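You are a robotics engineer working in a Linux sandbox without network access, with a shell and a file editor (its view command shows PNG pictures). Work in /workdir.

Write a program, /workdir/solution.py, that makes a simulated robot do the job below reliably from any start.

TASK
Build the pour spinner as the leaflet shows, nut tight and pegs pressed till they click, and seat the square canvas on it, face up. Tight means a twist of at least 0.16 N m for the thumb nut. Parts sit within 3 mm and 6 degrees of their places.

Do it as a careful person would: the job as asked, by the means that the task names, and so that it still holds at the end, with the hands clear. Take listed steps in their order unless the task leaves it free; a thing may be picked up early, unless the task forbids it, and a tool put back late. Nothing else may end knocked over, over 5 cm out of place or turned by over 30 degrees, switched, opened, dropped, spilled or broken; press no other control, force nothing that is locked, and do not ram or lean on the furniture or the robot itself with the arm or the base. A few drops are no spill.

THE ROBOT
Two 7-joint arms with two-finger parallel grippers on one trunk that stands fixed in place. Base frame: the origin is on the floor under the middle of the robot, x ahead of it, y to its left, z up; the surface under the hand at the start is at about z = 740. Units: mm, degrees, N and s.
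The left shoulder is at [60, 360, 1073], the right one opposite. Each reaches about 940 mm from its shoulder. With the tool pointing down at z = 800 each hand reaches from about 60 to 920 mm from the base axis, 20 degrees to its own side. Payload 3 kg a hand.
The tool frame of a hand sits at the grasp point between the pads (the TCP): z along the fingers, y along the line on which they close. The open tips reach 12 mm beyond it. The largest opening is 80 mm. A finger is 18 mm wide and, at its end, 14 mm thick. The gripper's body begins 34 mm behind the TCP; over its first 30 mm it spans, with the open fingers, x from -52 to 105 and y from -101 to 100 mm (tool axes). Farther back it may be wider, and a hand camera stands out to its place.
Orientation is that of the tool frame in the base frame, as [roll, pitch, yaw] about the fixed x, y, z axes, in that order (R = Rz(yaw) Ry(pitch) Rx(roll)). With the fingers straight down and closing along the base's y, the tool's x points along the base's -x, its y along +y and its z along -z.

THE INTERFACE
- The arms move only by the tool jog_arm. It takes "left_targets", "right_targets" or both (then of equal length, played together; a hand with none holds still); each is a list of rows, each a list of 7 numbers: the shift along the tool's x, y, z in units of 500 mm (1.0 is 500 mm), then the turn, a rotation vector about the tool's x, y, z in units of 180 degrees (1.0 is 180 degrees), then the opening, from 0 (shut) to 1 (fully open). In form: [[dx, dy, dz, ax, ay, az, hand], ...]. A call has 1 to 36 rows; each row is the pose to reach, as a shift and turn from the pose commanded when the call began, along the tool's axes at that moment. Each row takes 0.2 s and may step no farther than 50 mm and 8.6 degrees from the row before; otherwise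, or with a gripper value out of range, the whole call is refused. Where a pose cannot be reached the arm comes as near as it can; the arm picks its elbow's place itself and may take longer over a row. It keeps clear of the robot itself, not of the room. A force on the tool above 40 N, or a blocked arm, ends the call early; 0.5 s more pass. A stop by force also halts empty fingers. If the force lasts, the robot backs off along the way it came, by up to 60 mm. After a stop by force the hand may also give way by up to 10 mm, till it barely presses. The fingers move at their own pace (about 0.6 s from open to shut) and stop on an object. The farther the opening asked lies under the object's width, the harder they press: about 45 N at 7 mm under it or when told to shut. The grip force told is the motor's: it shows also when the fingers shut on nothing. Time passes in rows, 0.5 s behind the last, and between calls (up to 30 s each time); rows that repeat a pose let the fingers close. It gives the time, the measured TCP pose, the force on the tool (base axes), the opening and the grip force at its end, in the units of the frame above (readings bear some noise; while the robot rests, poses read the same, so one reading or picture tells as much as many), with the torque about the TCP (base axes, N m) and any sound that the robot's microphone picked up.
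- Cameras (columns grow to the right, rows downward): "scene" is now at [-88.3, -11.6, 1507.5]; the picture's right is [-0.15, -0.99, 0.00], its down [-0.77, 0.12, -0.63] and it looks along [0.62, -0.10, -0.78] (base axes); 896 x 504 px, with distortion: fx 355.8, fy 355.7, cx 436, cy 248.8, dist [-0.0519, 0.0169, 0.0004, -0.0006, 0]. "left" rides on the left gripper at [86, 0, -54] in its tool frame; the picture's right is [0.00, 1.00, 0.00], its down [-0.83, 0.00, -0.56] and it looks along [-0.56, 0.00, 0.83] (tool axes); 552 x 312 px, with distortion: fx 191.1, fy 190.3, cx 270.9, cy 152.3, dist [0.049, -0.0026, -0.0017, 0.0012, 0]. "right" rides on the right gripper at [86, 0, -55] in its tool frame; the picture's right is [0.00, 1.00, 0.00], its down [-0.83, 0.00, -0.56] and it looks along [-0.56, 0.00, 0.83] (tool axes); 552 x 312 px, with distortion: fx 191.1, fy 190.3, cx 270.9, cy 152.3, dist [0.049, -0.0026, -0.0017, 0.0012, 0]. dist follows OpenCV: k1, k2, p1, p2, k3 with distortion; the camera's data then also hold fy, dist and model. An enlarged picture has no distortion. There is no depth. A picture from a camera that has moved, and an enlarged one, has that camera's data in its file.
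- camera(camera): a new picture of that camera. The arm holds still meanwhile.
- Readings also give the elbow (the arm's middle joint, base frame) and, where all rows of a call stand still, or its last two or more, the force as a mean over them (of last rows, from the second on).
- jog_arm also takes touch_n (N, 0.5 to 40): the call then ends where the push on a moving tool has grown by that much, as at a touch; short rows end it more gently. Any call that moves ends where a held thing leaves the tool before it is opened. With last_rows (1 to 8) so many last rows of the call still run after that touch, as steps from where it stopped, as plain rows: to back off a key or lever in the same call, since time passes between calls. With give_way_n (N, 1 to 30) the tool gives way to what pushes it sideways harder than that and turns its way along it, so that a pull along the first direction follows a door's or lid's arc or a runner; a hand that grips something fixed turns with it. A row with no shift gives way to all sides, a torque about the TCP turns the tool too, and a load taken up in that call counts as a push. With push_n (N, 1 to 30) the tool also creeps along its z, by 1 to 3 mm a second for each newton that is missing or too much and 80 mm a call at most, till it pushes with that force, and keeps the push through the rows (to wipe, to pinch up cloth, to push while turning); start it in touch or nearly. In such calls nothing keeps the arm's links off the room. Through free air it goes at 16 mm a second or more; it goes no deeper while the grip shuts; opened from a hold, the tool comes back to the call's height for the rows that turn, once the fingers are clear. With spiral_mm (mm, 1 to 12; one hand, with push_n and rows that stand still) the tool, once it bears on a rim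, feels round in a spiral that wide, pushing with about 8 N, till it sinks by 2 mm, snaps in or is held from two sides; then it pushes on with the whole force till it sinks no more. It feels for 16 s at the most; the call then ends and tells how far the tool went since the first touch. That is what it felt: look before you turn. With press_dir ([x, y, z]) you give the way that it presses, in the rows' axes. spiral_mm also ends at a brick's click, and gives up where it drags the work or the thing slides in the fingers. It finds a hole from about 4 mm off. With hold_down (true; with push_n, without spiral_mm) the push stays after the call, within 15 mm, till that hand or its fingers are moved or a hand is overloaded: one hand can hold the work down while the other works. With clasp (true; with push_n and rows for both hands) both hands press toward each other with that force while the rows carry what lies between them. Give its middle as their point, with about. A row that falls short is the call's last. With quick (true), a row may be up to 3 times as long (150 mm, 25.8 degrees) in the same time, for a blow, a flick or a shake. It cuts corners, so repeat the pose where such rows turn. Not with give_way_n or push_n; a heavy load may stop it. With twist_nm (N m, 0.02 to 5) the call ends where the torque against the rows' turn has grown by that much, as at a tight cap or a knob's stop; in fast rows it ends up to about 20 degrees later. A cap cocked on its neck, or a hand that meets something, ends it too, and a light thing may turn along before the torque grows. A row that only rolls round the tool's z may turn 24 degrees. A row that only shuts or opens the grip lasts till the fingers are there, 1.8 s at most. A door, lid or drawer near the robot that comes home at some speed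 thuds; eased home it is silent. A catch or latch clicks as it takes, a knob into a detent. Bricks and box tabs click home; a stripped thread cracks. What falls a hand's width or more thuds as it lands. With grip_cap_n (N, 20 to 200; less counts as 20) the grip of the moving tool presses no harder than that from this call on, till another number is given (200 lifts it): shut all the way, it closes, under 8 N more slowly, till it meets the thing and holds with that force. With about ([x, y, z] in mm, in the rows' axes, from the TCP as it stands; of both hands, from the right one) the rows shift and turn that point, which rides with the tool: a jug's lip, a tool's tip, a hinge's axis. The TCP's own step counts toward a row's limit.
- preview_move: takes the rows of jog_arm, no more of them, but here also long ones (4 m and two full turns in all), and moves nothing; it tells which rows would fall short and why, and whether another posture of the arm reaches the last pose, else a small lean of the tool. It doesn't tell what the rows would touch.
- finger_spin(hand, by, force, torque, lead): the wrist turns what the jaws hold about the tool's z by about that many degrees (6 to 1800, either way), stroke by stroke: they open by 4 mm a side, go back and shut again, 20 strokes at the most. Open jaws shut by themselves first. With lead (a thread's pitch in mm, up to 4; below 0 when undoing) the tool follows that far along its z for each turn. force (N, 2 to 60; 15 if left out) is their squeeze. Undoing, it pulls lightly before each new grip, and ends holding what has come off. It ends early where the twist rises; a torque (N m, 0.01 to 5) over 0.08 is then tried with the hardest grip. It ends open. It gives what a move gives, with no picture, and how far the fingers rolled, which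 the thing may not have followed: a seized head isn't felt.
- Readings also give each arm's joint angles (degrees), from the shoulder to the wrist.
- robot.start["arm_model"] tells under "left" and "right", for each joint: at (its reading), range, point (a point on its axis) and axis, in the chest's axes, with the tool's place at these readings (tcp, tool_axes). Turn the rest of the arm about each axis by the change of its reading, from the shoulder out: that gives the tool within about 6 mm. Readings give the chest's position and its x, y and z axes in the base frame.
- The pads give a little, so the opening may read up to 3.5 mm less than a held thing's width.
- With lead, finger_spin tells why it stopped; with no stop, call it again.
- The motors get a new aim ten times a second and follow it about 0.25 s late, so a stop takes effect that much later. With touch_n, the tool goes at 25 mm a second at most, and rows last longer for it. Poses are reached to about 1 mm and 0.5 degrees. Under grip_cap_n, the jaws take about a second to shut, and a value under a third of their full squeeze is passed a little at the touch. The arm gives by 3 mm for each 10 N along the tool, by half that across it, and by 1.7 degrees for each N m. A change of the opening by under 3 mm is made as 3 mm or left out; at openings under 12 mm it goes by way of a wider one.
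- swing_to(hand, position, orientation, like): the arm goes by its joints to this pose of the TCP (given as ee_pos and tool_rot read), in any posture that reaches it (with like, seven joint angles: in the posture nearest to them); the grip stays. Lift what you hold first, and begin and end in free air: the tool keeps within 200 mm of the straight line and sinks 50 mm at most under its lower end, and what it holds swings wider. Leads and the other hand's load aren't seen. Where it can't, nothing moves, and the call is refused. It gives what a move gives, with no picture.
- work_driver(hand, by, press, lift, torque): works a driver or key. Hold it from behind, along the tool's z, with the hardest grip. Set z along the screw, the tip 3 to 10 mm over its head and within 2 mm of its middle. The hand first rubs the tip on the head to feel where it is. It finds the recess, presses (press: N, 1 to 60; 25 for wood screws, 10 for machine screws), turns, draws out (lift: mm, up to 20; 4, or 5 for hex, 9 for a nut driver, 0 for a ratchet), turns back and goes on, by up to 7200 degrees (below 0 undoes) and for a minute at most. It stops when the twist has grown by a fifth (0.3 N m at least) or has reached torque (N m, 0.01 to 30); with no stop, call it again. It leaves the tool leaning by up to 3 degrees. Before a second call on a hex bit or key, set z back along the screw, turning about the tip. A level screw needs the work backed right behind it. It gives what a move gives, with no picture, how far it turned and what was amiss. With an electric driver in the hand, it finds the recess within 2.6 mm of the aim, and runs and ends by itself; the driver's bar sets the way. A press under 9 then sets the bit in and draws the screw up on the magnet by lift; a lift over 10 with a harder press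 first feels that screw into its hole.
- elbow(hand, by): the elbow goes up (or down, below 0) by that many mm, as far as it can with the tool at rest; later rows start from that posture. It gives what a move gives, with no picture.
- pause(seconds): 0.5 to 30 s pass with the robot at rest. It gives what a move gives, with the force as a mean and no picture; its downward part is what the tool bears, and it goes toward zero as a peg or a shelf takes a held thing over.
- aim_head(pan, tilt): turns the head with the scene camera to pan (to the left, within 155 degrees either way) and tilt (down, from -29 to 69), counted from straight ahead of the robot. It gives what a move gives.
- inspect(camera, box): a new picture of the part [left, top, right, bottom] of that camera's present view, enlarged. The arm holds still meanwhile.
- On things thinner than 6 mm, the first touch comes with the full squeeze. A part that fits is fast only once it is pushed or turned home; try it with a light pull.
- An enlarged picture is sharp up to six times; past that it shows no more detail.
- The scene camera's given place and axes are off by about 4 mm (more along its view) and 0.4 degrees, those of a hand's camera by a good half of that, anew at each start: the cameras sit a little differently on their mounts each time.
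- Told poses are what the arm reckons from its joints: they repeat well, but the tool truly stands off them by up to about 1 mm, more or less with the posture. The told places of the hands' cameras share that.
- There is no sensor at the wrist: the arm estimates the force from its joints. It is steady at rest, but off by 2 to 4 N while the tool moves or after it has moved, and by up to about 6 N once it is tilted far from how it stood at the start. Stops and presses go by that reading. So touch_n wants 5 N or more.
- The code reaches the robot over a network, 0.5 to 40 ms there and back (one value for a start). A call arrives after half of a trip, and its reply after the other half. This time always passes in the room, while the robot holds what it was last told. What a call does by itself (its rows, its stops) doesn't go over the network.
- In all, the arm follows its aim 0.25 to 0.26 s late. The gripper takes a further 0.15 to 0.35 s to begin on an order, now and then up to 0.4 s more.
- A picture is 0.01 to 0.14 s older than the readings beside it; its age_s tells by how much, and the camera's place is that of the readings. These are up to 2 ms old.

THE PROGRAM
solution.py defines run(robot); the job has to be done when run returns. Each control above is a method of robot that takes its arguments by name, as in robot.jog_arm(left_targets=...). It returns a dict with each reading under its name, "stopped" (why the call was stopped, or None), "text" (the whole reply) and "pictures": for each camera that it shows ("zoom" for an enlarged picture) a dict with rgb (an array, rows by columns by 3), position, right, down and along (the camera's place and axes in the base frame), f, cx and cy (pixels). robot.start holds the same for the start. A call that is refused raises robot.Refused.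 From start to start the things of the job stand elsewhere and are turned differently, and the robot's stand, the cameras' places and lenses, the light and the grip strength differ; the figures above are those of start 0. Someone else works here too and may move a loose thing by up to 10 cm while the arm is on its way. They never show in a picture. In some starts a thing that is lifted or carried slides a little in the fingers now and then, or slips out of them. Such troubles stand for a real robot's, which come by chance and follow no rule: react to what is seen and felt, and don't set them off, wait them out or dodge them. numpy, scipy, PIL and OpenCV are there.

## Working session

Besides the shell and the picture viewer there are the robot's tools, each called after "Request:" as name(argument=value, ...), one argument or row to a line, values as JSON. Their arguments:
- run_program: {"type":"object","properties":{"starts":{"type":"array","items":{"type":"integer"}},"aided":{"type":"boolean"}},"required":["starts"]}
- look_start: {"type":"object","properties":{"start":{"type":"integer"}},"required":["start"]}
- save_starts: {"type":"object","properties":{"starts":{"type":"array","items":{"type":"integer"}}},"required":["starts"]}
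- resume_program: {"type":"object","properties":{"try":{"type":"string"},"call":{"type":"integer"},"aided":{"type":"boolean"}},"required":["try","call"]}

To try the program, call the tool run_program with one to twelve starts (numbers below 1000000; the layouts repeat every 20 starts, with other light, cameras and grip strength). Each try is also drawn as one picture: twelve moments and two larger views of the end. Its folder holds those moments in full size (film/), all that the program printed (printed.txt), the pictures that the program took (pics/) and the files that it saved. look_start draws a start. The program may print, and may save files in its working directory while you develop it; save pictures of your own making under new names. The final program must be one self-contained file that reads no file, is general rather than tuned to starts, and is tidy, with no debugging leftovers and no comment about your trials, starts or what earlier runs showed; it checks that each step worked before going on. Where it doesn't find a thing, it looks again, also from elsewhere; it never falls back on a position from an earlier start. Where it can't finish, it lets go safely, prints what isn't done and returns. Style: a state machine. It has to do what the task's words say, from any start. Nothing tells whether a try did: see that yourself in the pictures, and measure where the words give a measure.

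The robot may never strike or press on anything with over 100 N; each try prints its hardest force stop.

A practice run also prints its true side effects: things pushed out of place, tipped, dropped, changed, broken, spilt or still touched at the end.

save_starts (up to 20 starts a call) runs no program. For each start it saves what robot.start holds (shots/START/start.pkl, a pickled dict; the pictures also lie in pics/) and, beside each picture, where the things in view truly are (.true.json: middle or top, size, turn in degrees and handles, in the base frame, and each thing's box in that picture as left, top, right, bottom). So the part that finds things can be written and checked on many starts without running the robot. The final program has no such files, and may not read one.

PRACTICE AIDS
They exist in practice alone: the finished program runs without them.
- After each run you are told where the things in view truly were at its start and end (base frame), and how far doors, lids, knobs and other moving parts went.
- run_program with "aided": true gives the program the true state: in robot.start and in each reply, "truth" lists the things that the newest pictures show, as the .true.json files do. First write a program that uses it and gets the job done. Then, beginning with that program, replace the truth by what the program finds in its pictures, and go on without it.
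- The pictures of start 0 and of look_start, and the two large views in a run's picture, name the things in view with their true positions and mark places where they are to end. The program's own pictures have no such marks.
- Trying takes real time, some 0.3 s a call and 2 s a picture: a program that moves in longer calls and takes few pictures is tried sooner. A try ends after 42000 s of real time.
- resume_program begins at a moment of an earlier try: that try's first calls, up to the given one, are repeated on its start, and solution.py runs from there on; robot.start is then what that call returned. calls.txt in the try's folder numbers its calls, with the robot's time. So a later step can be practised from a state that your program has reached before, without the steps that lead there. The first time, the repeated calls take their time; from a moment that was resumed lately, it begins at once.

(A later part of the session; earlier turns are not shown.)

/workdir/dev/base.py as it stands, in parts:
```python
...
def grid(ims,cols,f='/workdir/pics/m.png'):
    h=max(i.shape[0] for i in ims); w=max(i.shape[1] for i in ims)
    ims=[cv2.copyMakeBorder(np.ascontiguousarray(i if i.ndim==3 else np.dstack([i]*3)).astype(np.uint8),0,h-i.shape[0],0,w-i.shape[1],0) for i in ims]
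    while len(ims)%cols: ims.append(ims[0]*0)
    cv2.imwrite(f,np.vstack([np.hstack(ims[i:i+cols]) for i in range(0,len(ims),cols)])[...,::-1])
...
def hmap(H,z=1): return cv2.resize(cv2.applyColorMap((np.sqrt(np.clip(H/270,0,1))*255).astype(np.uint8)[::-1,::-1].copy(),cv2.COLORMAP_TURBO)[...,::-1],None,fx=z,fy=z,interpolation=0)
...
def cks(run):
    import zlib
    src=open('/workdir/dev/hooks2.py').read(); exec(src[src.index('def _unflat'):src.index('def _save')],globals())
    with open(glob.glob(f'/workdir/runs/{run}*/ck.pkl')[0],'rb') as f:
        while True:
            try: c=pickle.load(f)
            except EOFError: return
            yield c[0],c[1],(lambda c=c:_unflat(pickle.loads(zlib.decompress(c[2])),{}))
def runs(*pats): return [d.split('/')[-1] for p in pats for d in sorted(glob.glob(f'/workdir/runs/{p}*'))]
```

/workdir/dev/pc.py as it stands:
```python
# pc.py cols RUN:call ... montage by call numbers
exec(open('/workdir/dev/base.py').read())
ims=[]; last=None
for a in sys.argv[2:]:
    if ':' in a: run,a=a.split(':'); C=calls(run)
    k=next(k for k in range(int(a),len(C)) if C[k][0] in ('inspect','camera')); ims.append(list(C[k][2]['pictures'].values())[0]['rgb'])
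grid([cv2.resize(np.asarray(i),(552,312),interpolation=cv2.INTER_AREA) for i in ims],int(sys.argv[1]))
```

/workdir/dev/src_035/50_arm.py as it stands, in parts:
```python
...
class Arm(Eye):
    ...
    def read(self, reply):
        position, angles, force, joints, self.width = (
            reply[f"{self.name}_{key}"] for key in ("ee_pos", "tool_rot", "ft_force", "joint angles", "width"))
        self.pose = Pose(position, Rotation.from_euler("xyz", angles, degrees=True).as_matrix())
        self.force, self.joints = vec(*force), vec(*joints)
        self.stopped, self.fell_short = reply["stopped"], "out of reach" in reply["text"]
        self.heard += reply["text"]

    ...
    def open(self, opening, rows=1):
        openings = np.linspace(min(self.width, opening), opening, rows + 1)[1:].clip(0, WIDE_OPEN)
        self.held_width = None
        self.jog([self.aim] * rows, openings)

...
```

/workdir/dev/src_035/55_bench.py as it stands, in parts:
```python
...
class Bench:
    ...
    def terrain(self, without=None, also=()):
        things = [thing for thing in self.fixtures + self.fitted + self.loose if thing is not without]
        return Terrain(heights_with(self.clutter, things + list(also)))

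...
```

```bash
cd /workdir && cat src/58_plan.py
```

```text
# ------------------------------------------------------------------ choosing grasps

# Ways to take a part and to push it. Release is where to set it down again, or None if it can be fitted as held.
# Tuck is the last bit of the way in, which goes along the fingers, so that they get under what overhangs.
Plan = namedtuple("Plan", "cost arm grasp tuck width release")
Stroke = namedtuple("Stroke", "cost arm start tuck end")

HOVER, PAD_MIDDLE, FINGERTIP, JAW_PLAY, SHALLOW_GRASP = 55.0, 3.0, 12.0, 11.0, 5.5
CAMERA_DOWN, CAMERA_UP = -32, 47
PITCHES = [(0, pitch, 0) for pitch in (0, -12, 12, -24, 24, CAMERA_DOWN, 38, CAMERA_UP)]
ROLLS = [(roll, 0, 0) for roll in (-14, 14, -24, 24)]
GRIP_HEIGHTS = {"ring": 6.0, "nut": 7.0, "hub": 12.0, "peg": 11.0, "blue arm": 8.0, "orange arm": 8.0, "stud": 6.0}
TUCKS, HEADROOM = (0, 30), REST_TOP - 3
SELF_RIGHTING, ARM_ROLL = 21.0, 58.0
DETOUR_COST, HELPER_COST, STUD_COST = 10.0, 3.0, 9.0

# What it costs to hold an arm so many mm from its middle, and how far out it may be held to be fitted.
ARM_HOLD_COSTS, FITTING_HOLD = {40: 0, 52: 1, 66: 3, -40: 3, -60: 5, 80: 3, -80: 3, 94: 4, -94: 4}, 70.0


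def handles(part):
    """What a part can be taken by, with a cost. An arm in a narrow lane leaves room only round its studs."""
    yield 0, part
    if part.kind in ARMS and part.pose.tilt < 10:
        for x in (-STUD_REACH, STUD_REACH):
            yield STUD_COST, Thing("stud", part.pose @ Pose((x, 0, ARM_TOP)))


def holds(part):
    """Where the pads can close on a part: a cost, the point and the hand's yaw."""
    pose, point = part.pose, part.pose(UP * GRIP_HEIGHTS[part.kind])
    if part.kind in ARMS:
        return [(cost, point + side * offset * pose.R[:, 0], bearing(side * pose.R[:, 0]))
                for side in (1, -1) for offset, cost in ARM_HOLD_COSTS.items()]
    if 45 < pose.tilt < 155:
        yaw = bearing(pose.R[:, 2])
        ways = ((0, point, yaw), (0, point, yaw + 180), (4, part.middle, yaw + 90), (4, part.middle, yaw + 270))
        slants = ((0, 0), (-22, 0), (22, 0), (0, -6), (0, 6)) if part.stray else ((0, 0),)
        return [(cost + abs(skew) / 8 + abs(aside) / 2, place + aside * heading(yaw), yaw + skew)
                for (cost, place, yaw), (skew, aside) in product(ways, slants)]
    return [(0, point, pose.yaw + spin) for spin in range(0, 360, 90 if part.kind == "hub" else 15)]


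def fit_to_mount(part, grasp):
    return part.pose.tilt < 4 and grasp.tilt > 179 and norm(grasp.p - part.middle) < FITTING_HOLD


def righting(part, grip):
    """The lean of the hand that stands a held part up, or lays an upturned one on its side, or None.

    It comes with the angle that is left for the part to fall through.
    """
    def tilts(leans):
        return np.degrees(np.arccos(-Rotation.from_rotvec(leans, degrees=True).apply(grip.R[:, 2])[:, 2].clip(-1, 1)))

    if part.kind in ARMS and part.pose.tilt > 60:
        leans = [(-ARM_ROLL, 0, 0), (ARM_ROLL, 0, 0)]
        return min(zip(tilts(leans), leans))
    leans = [(0, pitch, 0) for pitch in range(CAMERA_DOWN, CAMERA_UP + 1)]
    for goal in (0, 90) if part.pose.tilt > 120 else (0,):
        off, lean = min(zip(np.abs(tilts(leans) - goal), leans))
        if off < SELF_RIGHTING:
            return off, lean
    return None


def clear_of_bench(tool, opening, z):
    return tool.raised(max(0.0, z + 1.8 - tool(hand_cloud(opening))[:, 2].min()))


def twist_cost(arm, start, goal):
    yaw = arm.chain.attitude(goal)[0]
    return max(0.0, abs(yaw - arm.chain.easy_yaw(goal.p)) - 90) / 30 + abs(yaw - arm.chain.attitude(start)[0]) / 120


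def reach_cost(arm, joints, tool, terrain):
    """What it costs to come down to a pose from a posture, and the posture that the arm then has."""
    postures = arm.chain.follow(joints, tool.raised(HOVER), tool)
    if postures is None:
        return math.inf, None
    _, points, axes = arm.chain.forward(postures[-1])
    wrist = points[5] + np.outer((-70, 0, 70), axes[5])
    slack = min(map(arm.chain.slack, postures[len(postures) // 3:]))
    if slack < 3 or max(terrain.lift(wrist - 62 * UP, 22), terrain.lift(wrist - 35 * UP, 56)) > 0:
        return math.inf, None
    return max(0.0, 20 - slack) / 4, postures[-1]


def cheapest(options, finish):
    """The best of options, each led by a cost to which finish(option) may only add."""
    best = None
    for option in sorted(options, key=lambda option: option[0]):
        if option[0] >= (math.inf if best is None else best[0] - 0.3):
            break
        finished = finish(option)
        if finished[0] < (math.inf if best is None else best[0]):
            best = finished
    return best


class Planner:
    """Chooses how to take or push one part, and where to set it down if it cannot be fitted straight away."""

    def __init__(self, bench, part, fitter, also=()):
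        self.bench, self.part, self.fitter = bench, part, fitter
        self.terrain, self.ground = bench.terrain(part, also), bench.ground(part)

    @cached_property
    def spots(self):
        return self.bench.free_spots(self.terrain, self.fitter.chain.shoulder)

    def crowding(self, tool, opening, tuck):
        hand = tool(hand_cloud(opening))
        cost = self.terrain.crowding(hand - tuck * tool.R[:, 2])
        if tuck and cost < math.inf:
            high = hand[:, 2] > self.bench.z + HEADROOM
            return 3 + max(cost, self.terrain.crowding(hand[high]), self.ground.crowding(hand))
        return cost

    def awkwardness(self, part):
        """What it would cost the fitter, beyond the usual, to take a part again to fit it or to stand it up."""
        arm, upright, options = self.fitter, part.pose.tilt < 45, []
        if upright:
            part = Thing(part.kind, level(part.pose.p, part.pose.yaw).at_height(self.bench.z))
        for cost, grasp, *_ in self.grasps_of(part, PITCHES[:1] if upright else PITCHES):
            if fit_to_mount(part, grasp) if upright else righting(part, grasp.inv() @ part.pose):
                options.append((cost, grasp))
        best = cheapest(options, lambda option: [option[0] + reach_cost(arm, arm.joints, option[1], self.terrain)[0]])
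        return np.clip(best[0] - 3 if best else math.inf, 0, DETOUR_COST)

    def release(self, arm, joints, grasp, grip, width, foresight=True):
        """The cost of the best pose for setting the held part down, and that pose."""
        def finish(option):
            cost, pose = option
            cost += reach_cost(arm, joints, pose, self.terrain)[0]
            if foresight and cost < math.inf:
                cost += self.awkwardness(Thing(self.part.kind, pose @ grip))
            return cost, pose

        rights, options = righting(self.part, grip), []
        held = Pose(R=fingers_down(0) @ turn(rights[1])) if rights else grasp
        body = np.vstack([hand_cloud(width + 2 * JAW_PLAY), grip(self.part.shape.cloud)])
        for spin in range(0, 360, 20):
            tool = held.turned(turn(UP * spin))
            part = tool @ grip
            foot = vec(*part(self.part.shape.middle)[:2], part(self.part.shape.corners)[:, 2].min() - 0.3)
            tool = clear_of_bench(tool.shifted(-foot), width, 0)
            for rank, spot in enumerate(self.spots):
                pose = tool.shifted(spot)
                cost = 0.4 * rank + self.terrain.crowding(pose(body)) + twist_cost(arm, grasp, pose)
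                if part.tilt > 45:
                    off = wrap(bearing(part.R[:, 2]) - bearing(self.fitter.chain.shoulder - spot))
                    cost += max(0.0, abs(off) - 40) / 10
                options.append((cost, pose))
        return cheapest(options, finish) or (math.inf, None)

    def grasps(self):
        """The poses in which the hand has room to take the part: a cost, the pose, the tuck and the width."""
        return ((extra + cost, *grasp) for extra, handle in handles(self.part)
                for cost, *grasp in self.grasps_of(handle, PITCHES + ROLLS * handle.stray))

    def grasps_of(self, handle, leans):
        cloud, stray = handle.pose(handle.shape.cloud), handle.stray
        floor = max(self.bench.z, cloud[:, 2].min())
        for (cost, point, yaw), lean in product(holds(handle), leans):
            between_pads = cloud[np.abs((cloud - point) @ heading(yaw)) < 17]
            R, width = fingers_down(yaw) @ turn(lean), round(np.ptp(between_pads @ heading(yaw + 90)))
            deep = clear_of_bench(Pose(point - PAD_MIDDLE * R[:, 2], R), width + JAW_PLAY, floor)
            crowding, rise, tuck = min((self.crowding(deep.raised(rise), width + JAW_PLAY, tuck) + rise, rise, tuck)
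                                       for rise, tuck in product((0, SHALLOW_GRASP), TUCKS[:1 + stray]))
            if crowding < math.inf and deep.raised(rise).inv()(point)[2] < FINGERTIP - 2:
                yield cost + crowding + abs(lean[0]) / 4, deep.raised(rise), tuck, width

    def plan(self, arms, shift, dislike):
        """The best plan, or None. With shift, the part is set down elsewhere in any case."""
        options, part = [], self.part
        for (cost, grasp, tuck, width), arm in product(self.grasps(), arms):
            cost += dislike(grasp) + twist_cost(arm, arm.aim, grasp) + HELPER_COST * (arm is not self.fitter)
            direct = fit_to_mount(part, grasp) and arm is self.fitter and not shift
            rights = part.pose.tilt > 45 and righting(part, grasp.inv() @ part.pose)
            if rights:
                cost += max(0.0, rights[0] - 11) / 6
            elif not direct:
                cost += DETOUR_COST + (180 - grasp.tilt) / 20
            options.append((cost, arm, grasp, tuck, width, direct))
        return cheapest(options, self.finish)

    def finish(self, option):
        cost, arm, grasp, tuck, width, direct = option
        strain, joints = reach_cost(arm, arm.joints, grasp, self.terrain)
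        if direct or joints is None:
            return Plan(cost + strain, arm, grasp, tuck, width, None)
        further, release = self.release(arm, joints, grasp, grasp.inv() @ self.part.pose, width, foresight=False)
        return Plan(cost + strain + max(0.0, further - 2), arm, grasp, tuck, width, release)

    def behind(self, way):
        """The poses in which the shut fingers stand just behind the part, each with a cost."""
        part, hand, across = self.part, hand_cloud(0), np.cross(UP, way)
        cloud, everything = part.pose(part.shape.cloud), self.bench.terrain()
        for aside in (0, -0.22, 0.22):
            lane = part.middle + across * aside * np.ptp(cloud @ across)
            rear = cloud[np.abs((cloud - lane) @ across) < 14]
            rear = rear[rear @ way < (rear @ way).min() + 10]
            lane += way * ((rear - lane) @ way).min() + UP * (rear[:, 2].mean() - lane[2])
            for yaw, lean in product(range(0, 360, 30), PITCHES + ROLLS):
                tool = Pose(lane, fingers_down(bearing(way) + yaw) @ turn(lean)).backed(FINGERTIP / 2)
                for rise in (0, SHALLOW_GRASP):
                    start = clear_of_bench(tool, 0, self.bench.z + 1).raised(rise)
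                    low = start(hand)[(hand[:, 2] > -20) & (start(hand)[:, 2] < rear[:, 2].max() + 2)]
                    if low[:, 2].min(initial=math.inf) < rear[:, 2].max() - 6:
                        start = start.shifted(-way * (((low - lane) @ way).max() + 5))
                        if everything.lift(start(hand[hand[:, 2] < -30]), 0) <= 0:
                            yield 12 * abs(aside) + rise / 3 + norm(lean) / 20 + abs(wrap(yaw, 90)) / 20, start

    def stroke(self, arms, yaws, lengths):
        """The best push, by one of the bearings and lengths, that brings the part toward open bench; or None."""
        def finish(stroke):
            crowding = max(self.crowding(stroke.start.toward(stroke.end, k / 8), 0, stroke.tuck) for k in range(9))
            strain = crowding < math.inf and sum(reach_cost(stroke.arm, stroke.arm.joints, pose, self.terrain)[0]
                                                 for pose in (stroke.start, stroke.end))
            return stroke._replace(cost=stroke.cost + crowding / 3 + strain)

        room, options = self.bench.room(self.terrain), []
        for way, length in product(map(heading, yaws), lengths):
            goal = self.part.middle + way * length
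            if (goal - self.bench.base.pose.p > AREA_END - 50)[:2].any():
                continue
            if all(self.ground.lift(self.part.corners + way * along, 0) < 5 for along in np.arange(length, 8, -12)):
                cramped = (80 - min(80, room[tuple(cells_of(goal[None])[0])])) / 5 + norm(goal - self.spots[0]) / 50
                options += [Stroke(cramped + cost + twist_cost(arm, arm.aim, start), arm, start, tuck,
                                   start.shifted(way * (length + 5)))
                            for (cost, start), tuck in product(self.behind(way), TUCKS)
                            if self.crowding(start, 0, tuck) < math.inf for arm in arms]
        return cheapest(options, finish)


# ------------------------------------------------------------------ getting hold of the canvas

# The canvas is pinched at its -x edge, with one finger under it. Hold is the hand's pose in the canvas's frame.
# The hand goes from beside that edge to where its lower finger is under it, and on to where it pinches.
# Slant is the share of that way in which it moves along its fingers, like a shovel, rather than along the canvas.
Scoop = namedtuple("Scoop", "cost canvas hold slant beside under pinch", defaults=[0, None, None, None])


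def edge_hold(along, flip):
    axes = np.array([[0.0, 0, 1], [1, 0, 0], [0, 1, 0]]) @ turn(UP * flip)
    return Pose((11 - CANVAS_HALF, along, CANVAS_THICKNESS / 2), axes)


def edges_of(canvas):
    """The canvas's frame for each of its edges, with a cost. The handiest edge is the one to the right."""
    frames = [canvas @ level((0, 0, 0), spin) for spin in range(0, 360, 90)]
    return [(abs(wrap(frame.yaw - 80)) / 15, frame) for frame in frames]


def plan_scoop(arm, options, support, terrain):
    """The best of several ways to take the canvas off the points support, or to lay it on them; or None.

    The hand is too deep to lie level with the canvas. So it dips as far as it has to,
    and the pinched canvas is tipped up about the far end of its support.
    """
    def finish(scoop):
        def dips(pose, about):
            return (pose.turned(turn(angle * canvas.R[:, 1]), canvas(about)) for angle in np.arange(3, 55, 0.5))

        def beside(hand):
            return hand.shifted(-33 * (scoop.slant * hand.R[:, 2] + (1 - scoop.slant) * canvas.R[:, 0]))

        def clear(opening, *hands):
            return all(terrain.lift(hand(hand_cloud(opening)), 2) < -2.5 for hand in hands)

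        canvas, flat, gap = scoop.canvas, scoop.canvas @ scoop.hold, 4.0
        gaping = flat.shifted(canvas.R[:, 2] * ((WIDE_OPEN - CANVAS_THICKNESS) / 2 - gap))
        pivot = min(CANVAS_HALF, canvas.inv()(support)[:, 0].max())
        under = next((hand for hand in dips(gaping, (5 - CANVAS_HALF, 0, -gap))
                      if clear(WIDE_OPEN, hand, beside(hand))), None)
        pinch = under and next((hand for hand in dips(flat, (pivot, 0, 0))
                                if clear(CANVAS_THICKNESS, hand, hand.backed(18))), None)
        if pinch is None:
            return scoop._replace(cost=math.inf)
        strain = max(reach_cost(arm, arm.joints, pose, terrain)[0] for pose in (beside(under), pinch))
        steepness = max(0.0, 52 - angle_between(under.R[:, 2], -UP)) / 4
        return scoop._replace(cost=scoop.cost + strain + steepness, beside=beside(under), under=under, pinch=pinch)

    return cheapest(options, finish)
```

```bash
cd /workdir && grep -h "plan_scoop" runs/035_start*/dev.txt runs/033_start53/dev.txt | sed -E 's/ +/ /g' | cut -c1-150; python3 dev/pc.py 2 035_start73:366 035_start73:369 035_start73:372 035_start93:353; ls runs/035_start73/pics | head -8
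```

```text
[380] plan_scoop slant 0 cost 0.3 yaw 84 along 9.0 [ 634. -498. 799.] dip 37.0 [ 637. -465. 799.] dip 37.0 [ 636. -478. 824.] dip 20.0
[388] plan_scoop slant 0 cost 0.0 yaw 90 along 9.0 [ 651. -247. 863.] dip 7.5 [ 651. -214. 863.] dip 7.5 [ 651. -216. 859.] dip 8.5
[369] plan_scoop slant 0.8 cost 21.6 yaw -80 along -9.0 [ 643. -217. 811.] dip 54.5 [ 647. -238. 790.] dip 54.5 [ 645. -230. 846.] dip 31.0
[427] plan_scoop slant 0 cost 18.4 yaw -80 along -9.0 [ 644. -229. 790.] dip 54.5 [ 650. -262. 790.] dip 54.5 [ 648. -250. 834.] dip 30.5
[459] plan_scoop slant 0.8 cost 23.9 yaw -82 along -22.0 [ 640. -221. 812.] dip 53.0 [ 643. -243. 791.] dip 53.0 [ 642. -235. 844.] dip 30.5
[516] plan_scoop None
[548] plan_scoop slant 0.8 cost 26.7 yaw -83 along -36.0 [ 634. -218. 812.] dip 52.5 [ 636. -241. 791.] dip 52.5 [ 635. -232. 845.] dip 29.5
[580] plan_scoop slant 0.8 cost 26.2 yaw -84 along -36.0 [ 628. -215. 813.] dip 50.5 [ 631. -238. 793.] dip 50.5 [ 630. -230. 845.] dip 29.0
[638] plan_scoop slant 0.8 cost 22.2 yaw -82 along -22.0 [ 643. -233. 814.] dip 46.0 [ 646. -258. 795.] dip 46.0 [ 645. -250. 837.] dip 31.0
[670] plan_scoop slant 0.8 cost 23.9 yaw -81 along -22.0 [ 638. -218. 812.] dip 53.0 [ 642. -240. 791.] dip 53.0 [ 640. -232. 845.] dip 30.5
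[727] plan_scoop None
[759] plan_scoop slant 0.8 cost 26.8 yaw -83 along -36.0 [ 632. -218. 812.] dip 53.0 [ 635. -240. 791.] dip 53.0 [ 634. -232. 847.] dip 30.5
[790] plan_scoop slant 0.8 cost 24.0 yaw -82 along -22.0 [ 634. -219. 812.] dip 53.0 [ 637. -241. 791.] dip 53.0 [ 636. -232. 844.] dip 29.5
[836] plan_scoop None
[841] plan_scoop None
[374] plan_scoop slant 0 cost 0.7 yaw 90 along 9.0 [ 682. -381. 800.] dip 36.0 [ 682. -348. 800.] dip 36.0 [ 682. -360. 823.] dip 19.5
[382] plan_scoop slant 0 cost 0.0 yaw 91 along 9.0 [ 653. -190. 860.] dip 18.5 [ 652. -157. 860.] dip 18.5 [ 652. -166. 864.] dip 10.5
[360] plan_scoop slant 0 cost 0.2 yaw 83 along 9.0 [ 620. -387. 799.] dip 36.5 [ 624. -355. 799.] dip 36.5 [ 623. -367. 824.] dip 20.0
[368] plan_scoop slant 0 cost 0.0 yaw 90 along 9.0 [ 601. -146. 862.] dip 9.0 [ 601. -113. 862.] dip 9.0 [ 601. -116. 860.] dip 9.0
[367] plan_scoop slant 0 cost 0.1 yaw 82 along 9.0 [ 616. -385. 800.] dip 37.0 [ 620. -352. 800.] dip 37.0 [ 618. -365. 825.] dip 20.0
[375] plan_scoop slant 0 cost 0.0 yaw 89 along 9.0 [ 600. -145. 864.] dip 9.0 [ 600. -112. 864.] dip 9.0 [ 600. -115. 861.] dip 9.0
[363] plan_scoop slant 0 cost 0.8 yaw 92 along 9.0 [ 629. -373. 800.] dip 36.5 [ 627. -340. 800.] dip 36.5 [ 628. -352. 825.] dip 20.0
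[371] plan_scoop slant 0 cost 0.6 yaw 90 along 9.0 [ 601. -145. 863.] dip 10.0 [ 601. -112. 863.] dip 10.0 [ 601. -116. 861.] dip 9.0
[502] plan_scoop slant 0 cost 2.3 yaw 115 along 9.0 [ 654. -366. 800.] dip 36.5 [ 640. -336. 800.] dip 36.5 [ 645. -347. 825.] dip 20.0
[510] plan_scoop slant 0 cost 0.0 yaw 90 along 9.0 [ 601. -146. 863.] dip 11.0 [ 601. -113. 863.] dip 11.0 [ 601. -117. 862.] dip 9.5
[368] plan_scoop slant 0 cost 1.3 yaw 99 along 9.0 [ 623. -378. 800.] dip 36.0 [ 618. -345. 800.] dip 36.0 [ 620. -358. 825.] dip 20.0
[376] plan_scoop slant 0 cost 0.0 yaw 90 along 9.0 [ 651. -189. 860.] dip 18.5 [ 651. -156. 860.] dip 18.5 [ 651. -164. 866.] dip 11.0
[402] plan_scoop slant 0 cost 0.1 yaw 81 along 9.0 [ 574. -374. 800.] dip 36.5 [ 579. -341. 800.] dip 36.5 [ 577. -353. 825.] dip 20.0
[410] plan_scoop slant 0 cost 0.0 yaw 90 along 9.0 [ 601. -145. 863.] dip 10.0 [ 601. -112. 863.] dip 10.0 [ 601. -116. 860.] dip 9.0
[530] plan_scoop slant 0 cost 1.3 yaw 99 along 9.0 [ 621. -388. 799.] dip 36.5 [ 616. -356. 799.] dip 36.5 [ 618. -368. 823.] dip 20.0
[538] plan_scoop slant 0 cost 0.0 yaw 90 along 9.0 [ 601. -146. 863.] dip 8.0 [ 601. -113. 863.] dip 8.0 [ 601. -116. 858.] dip 8.5
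[374] plan_scoop slant 0 cost 0.3 yaw 84 along 9.0 [ 634. -498. 799.] dip 37.0 [ 637. -465. 799.] dip 37.0 [ 636. -478. 825.] dip 20.0
[382] plan_scoop slant 0 cost 0.0 yaw 90 along 9.0 [ 651. -247. 864.] dip 7.5 [ 651. -214. 864.] dip 7.5 [ 651. -217. 860.] dip 8.5
[350] plan_scoop slant 0.8 cost 22.8 yaw -80 along -22.0 [ 630. -215. 813.] dip 49.0 [ 634. -239. 793.] dip 49.0 [ 633. -230. 842.] dip 29.5
[408] plan_scoop None
[440] plan_scoop slant 0.8 cost 26.0 yaw -83 along -36.0 [ 629. -218. 812.] dip 50.0 [ 632. -241. 792.] dip 50.0 [ 631. -234. 844.] dip 30.5
[497] plan_scoop slant 0 cost 23.7 yaw -81 along -36.0 [ 629. -235. 790.] dip 54.0 [ 634. -267. 790.] dip 54.0 [ 632. -254. 829.] dip 29.5
[529] plan_scoop slant 0.8 cost 24.1 yaw -80 along -22.0 [ 638. -215. 811.] dip 54.0 [ 641. -237. 790.] dip 54.0 [ 640. -229. 846.] dip 31.0
[587] plan_scoop slant 0.8 cost 20.5 yaw -80 along -9.0 [ 655. -236. 813.] dip 50.0 [ 659. -259. 792.] dip 50.0 [ 657. -251. 836.] dip 33.5
[619] plan_scoop slant 0.8 cost 23.0 yaw -79 along -22.0 [ 634. -213. 812.] dip 50.0 [ 639. -237. 792.] dip 50.0 [ 637. -229. 845.] dip 30.0
[676] plan_scoop None
[708] plan_scoop slant 0.8 cost 27.0 yaw -83 along -36.0 [ 632. -215. 811.] dip 53.5 [ 635. -237. 790.] dip 53.5 [ 634. -230. 848.] dip 31.0
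[740] plan_scoop slant 0.8 cost 18.6 yaw 94 along 62.0 [ 610. -354. 811.] dip 53.5 [ 609. -332. 790.] dip 53.5 [ 610. -351. 825.] dip 20.0
[748] plan_scoop None
[769] plan_scoop slant 0.8 cost 6.7 yaw 93 along 9.0 [ 661. -347. 813.] dip 48.5 [ 660. -323. 793.] dip 48.5 [ 661. -340. 824.] dip 20.5
[777] plan_scoop slant 0 cost 0.0 yaw 90 along 9.0 [ 601. -146. 863.] dip 9.0 [ 601. -113. 863.] dip 9.0 [ 601. -116. 861.] dip 9.0
[406] plan_scoop slant 0 cost 1.3 yaw 100 along 9.0 [ 670. -375. 799.] dip 37.0 [ 665. -342. 799.] dip 37.0 [ 667. -355. 825.] dip 20.0
[414] plan_scoop slant 0 cost 0.0 yaw 91 along 9.0 [ 603. -146. 863.] dip 10.0 [ 602. -113. 863.] dip 10.0 [ 602. -117. 861.] dip 9.0
000_left.json
000_left.png
000_right.json
000_right.png
000_scene.json
000_scene.png
004_scene.json
004_scene.png
```

View /workdir/runs/035_start73/film.png

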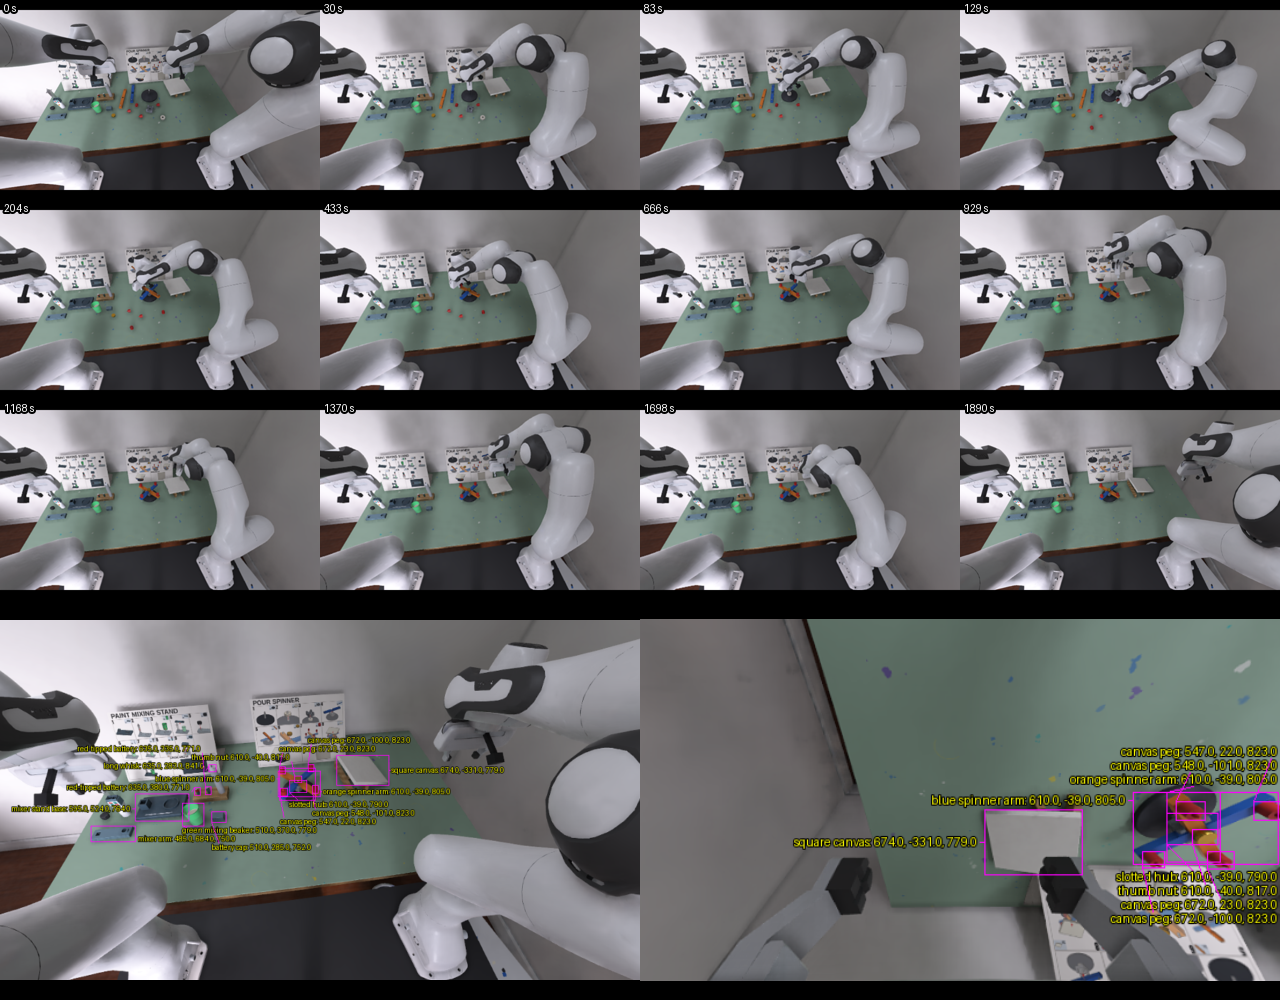

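```bash
cd /workdir && cat src/55_bench.py; cat dev/f2.py dev/base.py | head -80
```

```text
# ------------------------------------------------------------------ what stands on the bench

TERRAIN_CELL = PLAN_CELL / 2

# Where the spinner's parts are looked for, from the base. Another kit lies farther to the left.
AREA_START, AREA_END = vec(-380, -620, 0), vec(200, 380, 120)

# What it costs a plan to have no more than so many mm of room round the hand.
ROOM_COSTS = {22: 0.0, 14: 0.5, 8: 2.0, 4: 6.0, 2: 14.0}


class Thing:
    """A stray part lies askew or in a tight place, and has to be laid out in the open before it is fitted."""

    def __init__(self, kind, pose, stray=False):
        self.kind, self.shape, self.pose, self.stray = kind, SHAPES[kind], pose, stray

    @property
    def corners(self):
        return self.pose(self.shape.corners)

    @property
    def middle(self):
        return self.pose(self.shape.middle)


def shape_of(things, frame=Pose()):
    """Several things as one shape in a frame."""
    shape = Shape()
    for thing in things:
        shape.add(thing.shape, frame.inv() @ thing.pose)
    return shape


def cells_of(points):
    last = (PLAN_END - PLAN_START) / TERRAIN_CELL - 1
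    return np.clip(np.round((points[:, :2] - PLAN_START) / TERRAIN_CELL), 0, last).astype(np.int32)


def widen(heights, margin):
    side = 2 * round(margin / TERRAIN_CELL) + 1
    return cv2.dilate(heights, cv2.getStructuringElement(cv2.MORPH_ELLIPSE, (side, side)))


def heights_with(heights, things):
    for thing in things:
        for corners in map(thing.pose, thing.shape.hulls):
            outline = cv2.convexHull(np.ascontiguousarray(cells_of(corners)[:, ::-1]))
            heights = np.maximum(heights, cv2.fillConvexPoly(np.zeros_like(heights), outline, corners[:, 2].max()))
    return heights


class Terrain:
    """A map of the heights to keep above."""

    def __init__(self, heights):
        self.widened = {0: heights}

    def lift(self, points, margin):
        """How far the points must rise to be over all that lies within margin mm of them."""
        if margin not in self.widened:
            self.widened[margin] = widen(self.widened[0], margin)
        return float((self.widened[margin][tuple(cells_of(points).T)] - points[:, 2]).max())

    def crowding(self, points):
        margins = takewhile(lambda margin: self.lift(points, margin) <= 0, sorted(ROOM_COSTS))
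        return min(map(ROOM_COSTS.get, margins), default=math.inf)


class Bench:
    """The base, the parts fitted to it, the loose parts and all else that is in the way."""

    def __init__(self, base):
        self.base, self.rest, self.leaflet = Thing("base", base), None, None
        self.z = base.p[2]
        self.grid = plan_grid(self.z, TERRAIN_CELL)
        self.clutter = np.float32(self.grid[..., 2])
        self.fitted, self.loose = [], []

    @property
    def fixtures(self):
        return [thing for thing in (self.base, self.rest) if thing]

    @property
    def cross(self):
        return [thing for thing in self.fitted if thing.kind in ARMS]

    def stock(self, kind):
        return [thing for thing in self.loose if thing.kind == kind]

    def set_clutter(self, carved):
        """Keeps those carved heights that no known thing accounts for, and adds the leaflet's slope.

        The map's left edge stands for all that may lie beyond it.
        """
        heights = cv2.resize(carved, self.clutter.shape[::-1], interpolation=cv2.INTER_NEAREST)
        known = widen(heights_with(np.zeros_like(heights), self.fixtures + self.loose), 14) > 0
        heights[self.grid[..., 0] < self.base.pose.p[0] - 270] = 0
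        count, labels = cv2.connectedComponents(np.uint8(heights > 0))
        explained, unexplained = (np.bincount(labels[(heights > 20) & cells], minlength=count)
                                  for cells in (known, ~known))
        foreign = unexplained > np.maximum(40, 0.3 * explained)
        heights = np.where(foreign[labels] & ~known, np.maximum(heights, 25), 0)
        depth, across, _ = np.moveaxis(self.leaflet.pose.inv()(self.grid), -1, 0)
        heights[(depth > -12) & (np.abs(across) < LEAFLET_HALF_WIDTH + 20)] = 0
        board = (depth > -1) & (np.abs(across) < LEAFLET_HALF_WIDTH + 6)
        heights[board] = np.minimum(5 + depth[board] / math.tan(math.radians(LEAFLET_LEAN)), TALLEST)
        heights[:, -1] = TALLEST
        self.clutter = np.float32(self.z + heights)

    def lookalikes(self, kind):
        """The known things that a picture could mistake for a further part of a kind."""
        return shape_of([self.leaflet] + [thing for thing in self.fitted + self.loose
                                          if thing.kind == kind or {thing.kind, kind} <= set(GREY_KINDS)])

    def vacant(self, points):
        """Which of the points lie in the work area, and in nothing that is known to be there."""
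        offsets = points - self.base.pose.p
        return (((offsets > AREA_START) & (offsets < AREA_END)).all(1)
                & (points[:, 2] > self.clutter[tuple(cells_of(points).T)])
                & ~shape_of(self.fixtures + self.fitted + self.loose).contains(points, 2))

    def move_base(self, place):
        by = (place - self.base.pose.p) * (1, 1, 0)
        for thing in [self.base] + self.fitted:
            thing.pose = thing.pose.shifted(by)

    def rides(self, thing):
        """Whether a loose part lies up on the spinner."""
        offset = thing.middle - self.base.pose.p
        return thing.kind != "canvas" and offset[2] > SPINDLE_FOOT + 4 and norm(offset[:2]) < STUD_REACH + 15

    def spin(self, degrees):
        riders = [thing for thing in self.loose if self.rides(thing) and thing.middle[2] > self.z + SEATS["peg"]]
        for thing in self.fitted + riders:
            thing.pose = thing.pose.turned(turn(UP * degrees), self.base.pose.p)

    def terrain(self, without=None, also=()):
        things = [thing for thing in self.fixtures + self.fitted + self.loose if thing is not without]
        return Terrain(heights_with(self.clutter, things + list(also)))

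    def ground(self, without):
        """The terrain less the cross and the canvas, under which a small part passes."""
        low = [thing for thing in self.loose if thing is not without and thing.kind != "canvas"]
        return Terrain(heights_with(self.clutter, self.fixtures + low))

    def room(self, terrain):
        """Over each cell, how far it is to the nearest thing; below zero within a thing."""
        free = terrain.widened[0] < self.z + 1
        return TERRAIN_CELL * (ndimage.distance_transform_edt(free) - ndimage.distance_transform_edt(~free))

    def free_spots(self, terrain, shoulder):
        """The roomiest places, clear of the spinner, at a handy distance from a shoulder."""
        from_base, from_shoulder = (np.linalg.norm((self.grid - point)[..., :2], axis=2)
                                    for point in (self.base.pose.p, shoulder))
        merit = np.minimum(self.room(terrain), from_base - 125).clip(None, 85)
        merit -= 0.12 * np.abs(from_shoulder - 540) + 0.06 * from_base
        ahead, left, _ = np.moveaxis(self.grid - self.base.pose.p, -1, 0)
        merit[(ahead < -290) | (ahead > 60) | (left < -400) | (left > 260)] = -math.inf
        spots = []
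        for _ in range(7):
            spots.append(self.grid.reshape(-1, 3)[merit.argmax()])
            merit[np.linalg.norm(self.grid - spots[-1], axis=2) < 70] = -math.inf
        return spots

exec(open('/workdir/dev/base.py').read())
import re
def state_at(run,n,C,K,side='right'):
    b=[c for c in K if c[0]<=n-1][-1][2](); A=b.fitter if side=='right' else b.helper
    for k in range(n-3,n+1):
        if not isinstance(C[k][2],str) and side+'_ee_pos' in C[k][2]: A.read(C[k][2])
    return b,A
def canvas_checks(run):
    C=calls(run); K=list(cks(run)); st=None
    for l in open(f'runs/{run}/dev.txt'):
        m=re.match(r'\[(\d+)\] == (\w+)',l)
        if m: st=m[2]
        m=re.match(r'\[(\d+)\]\s+refine_any measure_canvas',l)
        if m and st=='check_canvas':
            n=int(m[1]); b,A=state_at(run,n,C,K); v=A.view_of(C[n][2]['pictures']['zoom'])
            p,r=[np.array(x.split(),float) for x in re.findall(r'\[([^\]]*)\]',l)[1:3]]
            t=[t for t in C[n][2].get('truth',[]) if t['name']=='square canvas']
            yield n,b,v,Pose(p,turn(r)),t[0] if t else None
if __name__=='__main__':
    ims=[]
    for n,b,v,P,t in list(canvas_checks('030_start19'))[:6]:
        print(n,fmt(P),'tilt %.1f'%P.tilt,t['centre'],t.get('tilt'),b.seat.p)
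        ims.append(draw(v,(SHAPES['canvas'],P),z=1.4))
    grid(ims[:4],2)
import glob, pickle, json, sys, time
for _f in sorted(glob.glob('/workdir/src/*.py')): exec(compile(open(_f).read(),_f,'exec'))
np.set_printoptions(precision=2,suppress=True,linewidth=170)
def truth(s):
    seen={}
    for f in glob.glob(f'/workdir/shots/{s%20}/pics/*.true.json'):
        for t in json.load(open(f))['things']: seen[(t['name'],tuple(t['centre']))]=t
    return list(seen.values())
def grid(ims,cols,f='/workdir/pics/m.png'):
    h=max(i.shape[0] for i in ims); w=max(i.shape[1] for i in ims)
    ims=[cv2.copyMakeBorder(np.ascontiguousarray(i if i.ndim==3 else np.dstack([i]*3)).astype(np.uint8),0,h-i.shape[0],0,w-i.shape[1],0) for i in ims]
    while len(ims)%cols: ims.append(ims[0]*0)
    cv2.imwrite(f,np.vstack([np.hstack(ims[i:i+cols]) for i in range(0,len(ims),cols)])[...,::-1])
def calls(run):
    out=[]
    with open(glob.glob(f'/workdir/runs/{run}*/calls.pkl')[0],'rb') as f:
        while True:
            try: out.append(pickle.load(f))
            except EOFError: return out
def fmt(P): return 'None' if P is None else f'{P.p.round(2)} rv{turn_of(P.R).round(1)}'
class _R: pass
def hand_views(run,mount,side='right',start=None):
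    C=calls(run); r=_R(); r.start=start or C[0][2]; A=Arm(r,side); A.mount=Pose(mount,A.mount.R); out={}
    for n,(name,kw,rep) in enumerate(C):
        if isinstance(rep,str) or n==0: continue
        if side+'_ee_pos' in rep: A.read(rep)
        if kw.get('camera')==side:
            v=A.view_of(list(rep['pictures'].values())[0]); v.tool=A.pose; v.w=A.width; out[n]=v
    return out
def draw(v,*items,z=1.5):
    im=cv2.resize(v.rgb,None,fx=z,fy=z,interpolation=cv2.INTER_CUBIC)
    for (sh,P),c in zip(items,[(0,255,0),(255,0,255),(255,255,0),(0,255,255)]*4):
        pts=P(sh.outline(P.inv()(v.pose.p))[0]); pts=pts[~v.cover.hides(pts,v.pose.p,-.8)]
        for u in (v.project(pts)+.5)*z-.5:
            if 0<=u[0]<im.shape[1]-1 and 0<=u[1]<im.shape[0]-1: im[int(round(u[1])),int(round(u[0]))]=c
    return im
def hmap(H,z=1): return cv2.resize(cv2.applyColorMap((np.sqrt(np.clip(H/270,0,1))*255).astype(np.uint8)[::-1,::-1].copy(),cv2.COLORMAP_TURBO)[...,::-1],None,fx=z,fy=z,interpolation=0)
def ck(run,n,state=None):
    import zlib
    src=open('/workdir/dev/hooks2.py').read(); exec(src[src.index('def _unflat'):src.index('def _save')],globals())
    with open(glob.glob(f'/workdir/runs/{run}*/ck.pkl')[0],'rb') as f:
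        while True:
            c=pickle.load(f)
            if c[0]==n and state in (None,c[1]): return _unflat(pickle.loads(zlib.decompress(c[2])),{})
def cks(run):
    import zlib
    src=open('/workdir/dev/hooks2.py').read(); exec(src[src.index('def _unflat'):src.index('def _save')],globals())
    with open(glob.glob(f'/workdir/runs/{run}*/ck.pkl')[0],'rb') as f:
        while True:
            try: c=pickle.load(f)
            except EOFError: return
            yield c[0],c[1],(lambda c=c:_unflat(pickle.loads(zlib.decompress(c[2])),{}))
def runs(*pats): return [d.split('/')[-1] for p in pats for d in sorted(glob.glob(f'/workdir/runs/{p}*'))]
```

```bash
cd /workdir && cat src/40_view.py
```

```text
# ------------------------------------------------------------------ pictures

BENCH_GUESS = 740.0

COLOURS = {
    "bench": lambda green, red, light: (np.abs(green) < 0.055) & (red > -0.13) & (red < 0.2),
    "base": lambda green, red, light: (green < -0.055) & (np.abs(red) < 0.35) & (light < -0.3),
    "ring": lambda green, red, light: (abs(green + 0.135) < 0.085) & (abs(red - 0.13) < 0.14),
    "hub": lambda green, red, light: (abs(green + 0.155) < 0.095) & (abs(red + 0.065) < 0.125),
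    "blue arm": lambda green, red, light: red < -0.55,
    "orange arm": lambda green, red, light: (red > 0.75) & (green > -0.28 * red) & (green < 0.06 * red),
    "nut": lambda green, red, light: (red > 0.4) & (green > 0.07 * red),
    "peg": lambda green, red, light: (red > 0.45) & (green < -0.33 * red),
    "canvas": lambda green, red, light: (green < -0.055) & (np.abs(red - 0.1) < 0.15) & (light > -0.25),
}
GREY_KINDS = ("ring", "hub", "canvas")


def shades(kind):
    """The least brightnesses to try for a part's colour. Only brightness tells a grey part from the base."""
    return (-math.inf, -0.55, -0.3) if kind in GREY_KINDS else (-math.inf,)


def camera_pose(picture):
    axes = np.column_stack([picture["right"], picture["down"], picture["along"]])
    return Pose(picture["position"], turn(turn_of(axes)))


class View:
    """A picture with its camera; cover is a shape, in the base frame, that blocks part of the sight."""

    def __init__(self, picture, pose=None, bench_tint=None, cover=None):
        self.picture = picture
        self.rgb = np.asarray(picture["rgb"])
        self.height, self.width = self.rgb.shape[:2]
        self.pose = pose or camera_pose(picture)
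        self.bench_tint = bench_tint
        self.cover = cover or Shape()
        self.masks = {}

    def project(self, points):
        q = self.pose.inv()(points)
        depth = np.maximum(q[..., 2], 1e-3)
        x, y = (q[..., 0] / depth).clip(-2.5, 2.5), (q[..., 1] / depth).clip(-2.5, 2.5)
        if self.picture.get("dist") is not None:
            k1, k2, p1, p2, k3 = self.picture["dist"]
            r2 = np.minimum(x * x + y * y, 4)
            gain = 1 + r2 * (k1 + r2 * (k2 + r2 * k3))
            x, y = (x * gain + 2 * p1 * x * y + p2 * (r2 + 2 * x * x),
                    y * gain + p1 * (r2 + 2 * y * y) + 2 * p2 * x * y)
        f = self.picture["f"]
        return np.stack([x * f + self.picture["cx"], y * self.picture.get("fy", f) + self.picture["cy"]], -1)

    def inside(self, uv, border=2):
        u, v = uv[..., 0], uv[..., 1]
        return (u >= border) & (v >= border) & (u < self.width - 1 - border) & (v < self.height - 1 - border)

    def scale(self, point):
        """Pixels per mm at a point."""
        return self.picture["f"] / max(self.pose.inv()(point)[2], 20)

    def scale_at(self, z):
        """Pixels per mm where the middle of the picture meets a height."""
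        return self.scale(self.on_plane((self.width / 2, self.height / 2), z))

    def box(self, points, margin):
        """The box to enlarge so as to show the points with a margin in mm."""
        uv = self.project(points).clip(0, (self.width, self.height))
        size = vec(self.width, self.height)
        extent = np.ptp(uv, axis=0) + 2 * margin * self.scale(np.mean(points, axis=0))
        half = size * np.clip((extent / size).max(), 1 / 6, 0.95) / 2
        middle = np.clip((uv.min(0) + uv.max(0)) / 2, half, size - half)
        return [int(value) for value in (*(middle - half), *(middle + half))]

    @staticmethod
    def sample(image, uv):
        return cv2.remap(image, uv.astype(np.float32), None, cv2.INTER_LINEAR, borderMode=cv2.BORDER_REPLICATE)

    @cached_property
    def smooth(self):
        return cv2.GaussianBlur(self.rgb.astype(np.float32), (0, 0), 0.9)

    @cached_property
    def grain(self):
        """The change of colour per pixel below which an edge is taken for noise."""
        slope = np.linalg.norm(self.smooth[::3, 2:] - self.smooth[::3, :-2], axis=2) / 2
        return max(1.5, 2.0 * float(np.median(slope)))

    @cached_property
    def tint(self):
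        """Per pixel: green against magenta, red against blue, and the log of the brightness."""
        r, g, b = np.moveaxis(np.log(self.smooth + 8), -1, 0)
        return np.dstack([g - (r + b) / 2, r - b, (r + g + b) / 3])

    @cached_property
    def colours(self):
        """The tint against that of the bench. The bare bench close by shows how warm the light is at each place."""
        green, red, light = np.moveaxis(self.tint - self.bench_tint, -1, 0)
        bare = cv2.erode(np.float32((np.abs(green) < 0.04) & (np.abs(red) < 0.3) & (light > -0.6)), None)
        side = round(120 * self.scale_at(BENCH_GUESS)) + 1
        warmth, weight = (cv2.blur(image, (side, side)) + 0.1 * image.mean() for image in (bare * red, bare))
        return green, red - warmth / (weight + 2e-4), light

    def mask(self, kind, shade=-math.inf):
        """The pixels that have the colour of a kind of thing."""
        if (kind, shade) not in self.masks:
            green, red, light = self.colours
            self.masks[kind, shade] = np.uint8(COLOURS[kind](green, red, light) & (light > shade))
        return self.masks[kind, shade]

    def shows(self, kind, points, shade=-math.inf):
        """Which of the points have the colour of a kind of thing in the picture."""
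        uv = self.project(points)
        shown = self.inside(uv)
        columns, rows = np.round(uv * shown[:, None]).astype(int).T
        return shown & (self.mask(kind, shade)[rows, columns] > 0)

    def sees(self, points):
        return self.inside(self.project(points), 4) & ~self.cover.hides(points, self.pose.p, -0.8)

    def on_plane(self, uv, z):
        """Where the ray through a pixel meets the height z."""
        f = self.picture["f"]
        lens = np.array([[f, 0, self.picture["cx"]], [0, self.picture.get("fy", f), self.picture["cy"]], [0, 0, 1]])
        dist = self.picture.get("dist")
        x, y = cv2.undistortPoints(vec(*uv)[None, None], lens, None if dist is None else vec(*dist)).ravel()
        ray = self.pose.R @ vec(x, y, 1)
        return self.pose.p + ray * (z - self.pose.p[2]) / min(ray[2], -1e-3)

    def plan(self, image, points):
        """The image laid out over a grid of points, and which of them the picture covers."""
        uv = self.project(points)
        return self.sample(image.astype(np.float32), uv), self.inside(uv)


class Window:
    """A small square copy of a picture round a pixel, for comparing outlines."""

    SIZE = 96

    def __init__(self, view, middle, reach):
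        self.view, self.corner, self.zoom = view, middle - reach, self.SIZE / (2 * reach)

    def cut(self, image):
        return cv2.warpAffine(image, self.zoom * np.column_stack([np.eye(2), -self.corner]), (self.SIZE, self.SIZE))

    def silhouette(self, shape, pose):
        image = np.zeros((self.SIZE, self.SIZE), np.uint8)
        uv = np.round((self.view.project(pose(shape.corners)) - self.corner) * self.zoom * 16).astype(np.int32)
        for hull in np.split(uv, np.cumsum([len(corners) for corners in shape.hulls])[:-1]):
            cv2.fillConvexPoly(image, cv2.convexHull(hull), 1, shift=4)
        return image
```

```bash
cd /workdir; grep -n "PLAN_CELL\|TALLEST" src/45_fit.py src/46_bulk.py | head; sed -n '/^def carve_heights/,/^def find_leaflet/p' src/45_fit.py src/46_bulk.py; cat > dev/h1.py <<'EOF'
exec(open('/workdir/dev/base.py').read())
ims=[]
for run in runs(*sys.argv[1:]):
    try: K=cks(run); next(K); b=next(K)[2]()
    except Exception: continue
    if b.bench is None or b.bench.rest is None: continue
    H=b.bench.terrain().widened[0]-b.bench.z
    im=hmap(H,0.5); cv2.putText(im,run,(5,im.shape[0]-8),0,0.5,(255,255,255),1); ims.append(im)
grid(ims,4)
EOF
python3 dev/h1.py 035 033_start53 033_start52 033_start59 033_start39
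```

```text
src/45_fit.py:172:PLAN_START, PLAN_END, PLAN_CELL, TALLEST = vec(200, -760), vec(1100, 560), 4.0, 270
src/45_fit.py:175:def plan_grid(z, cell=PLAN_CELL):
src/45_fit.py:186:    x, y = np.mgrid[-60:61, -60:61] * PLAN_CELL
src/45_fit.py:214:    heights = np.full(grid.shape[:2], TALLEST, np.float32)
src/45_fit.py:217:        for height in range(0, TALLEST, 6):
def carve_heights(views, bench):
    """Over each cell of the plan, the lowest height at which some picture sees through to the bench."""
    grid = plan_grid(bench)
    heights = np.full(grid.shape[:2], TALLEST, np.float32)
    for view in views:
        bare = cv2.morphologyEx(view.mask("bench"), cv2.MORPH_OPEN, np.ones((3, 3), np.uint8))
        for height in range(0, TALLEST, 6):
            free, shown = view.plan(bare, grid + UP * height)
            heights[shown & (free > 0.5) & (heights > height)] = height
    return heights


def find_leaflet(heights, base):
```

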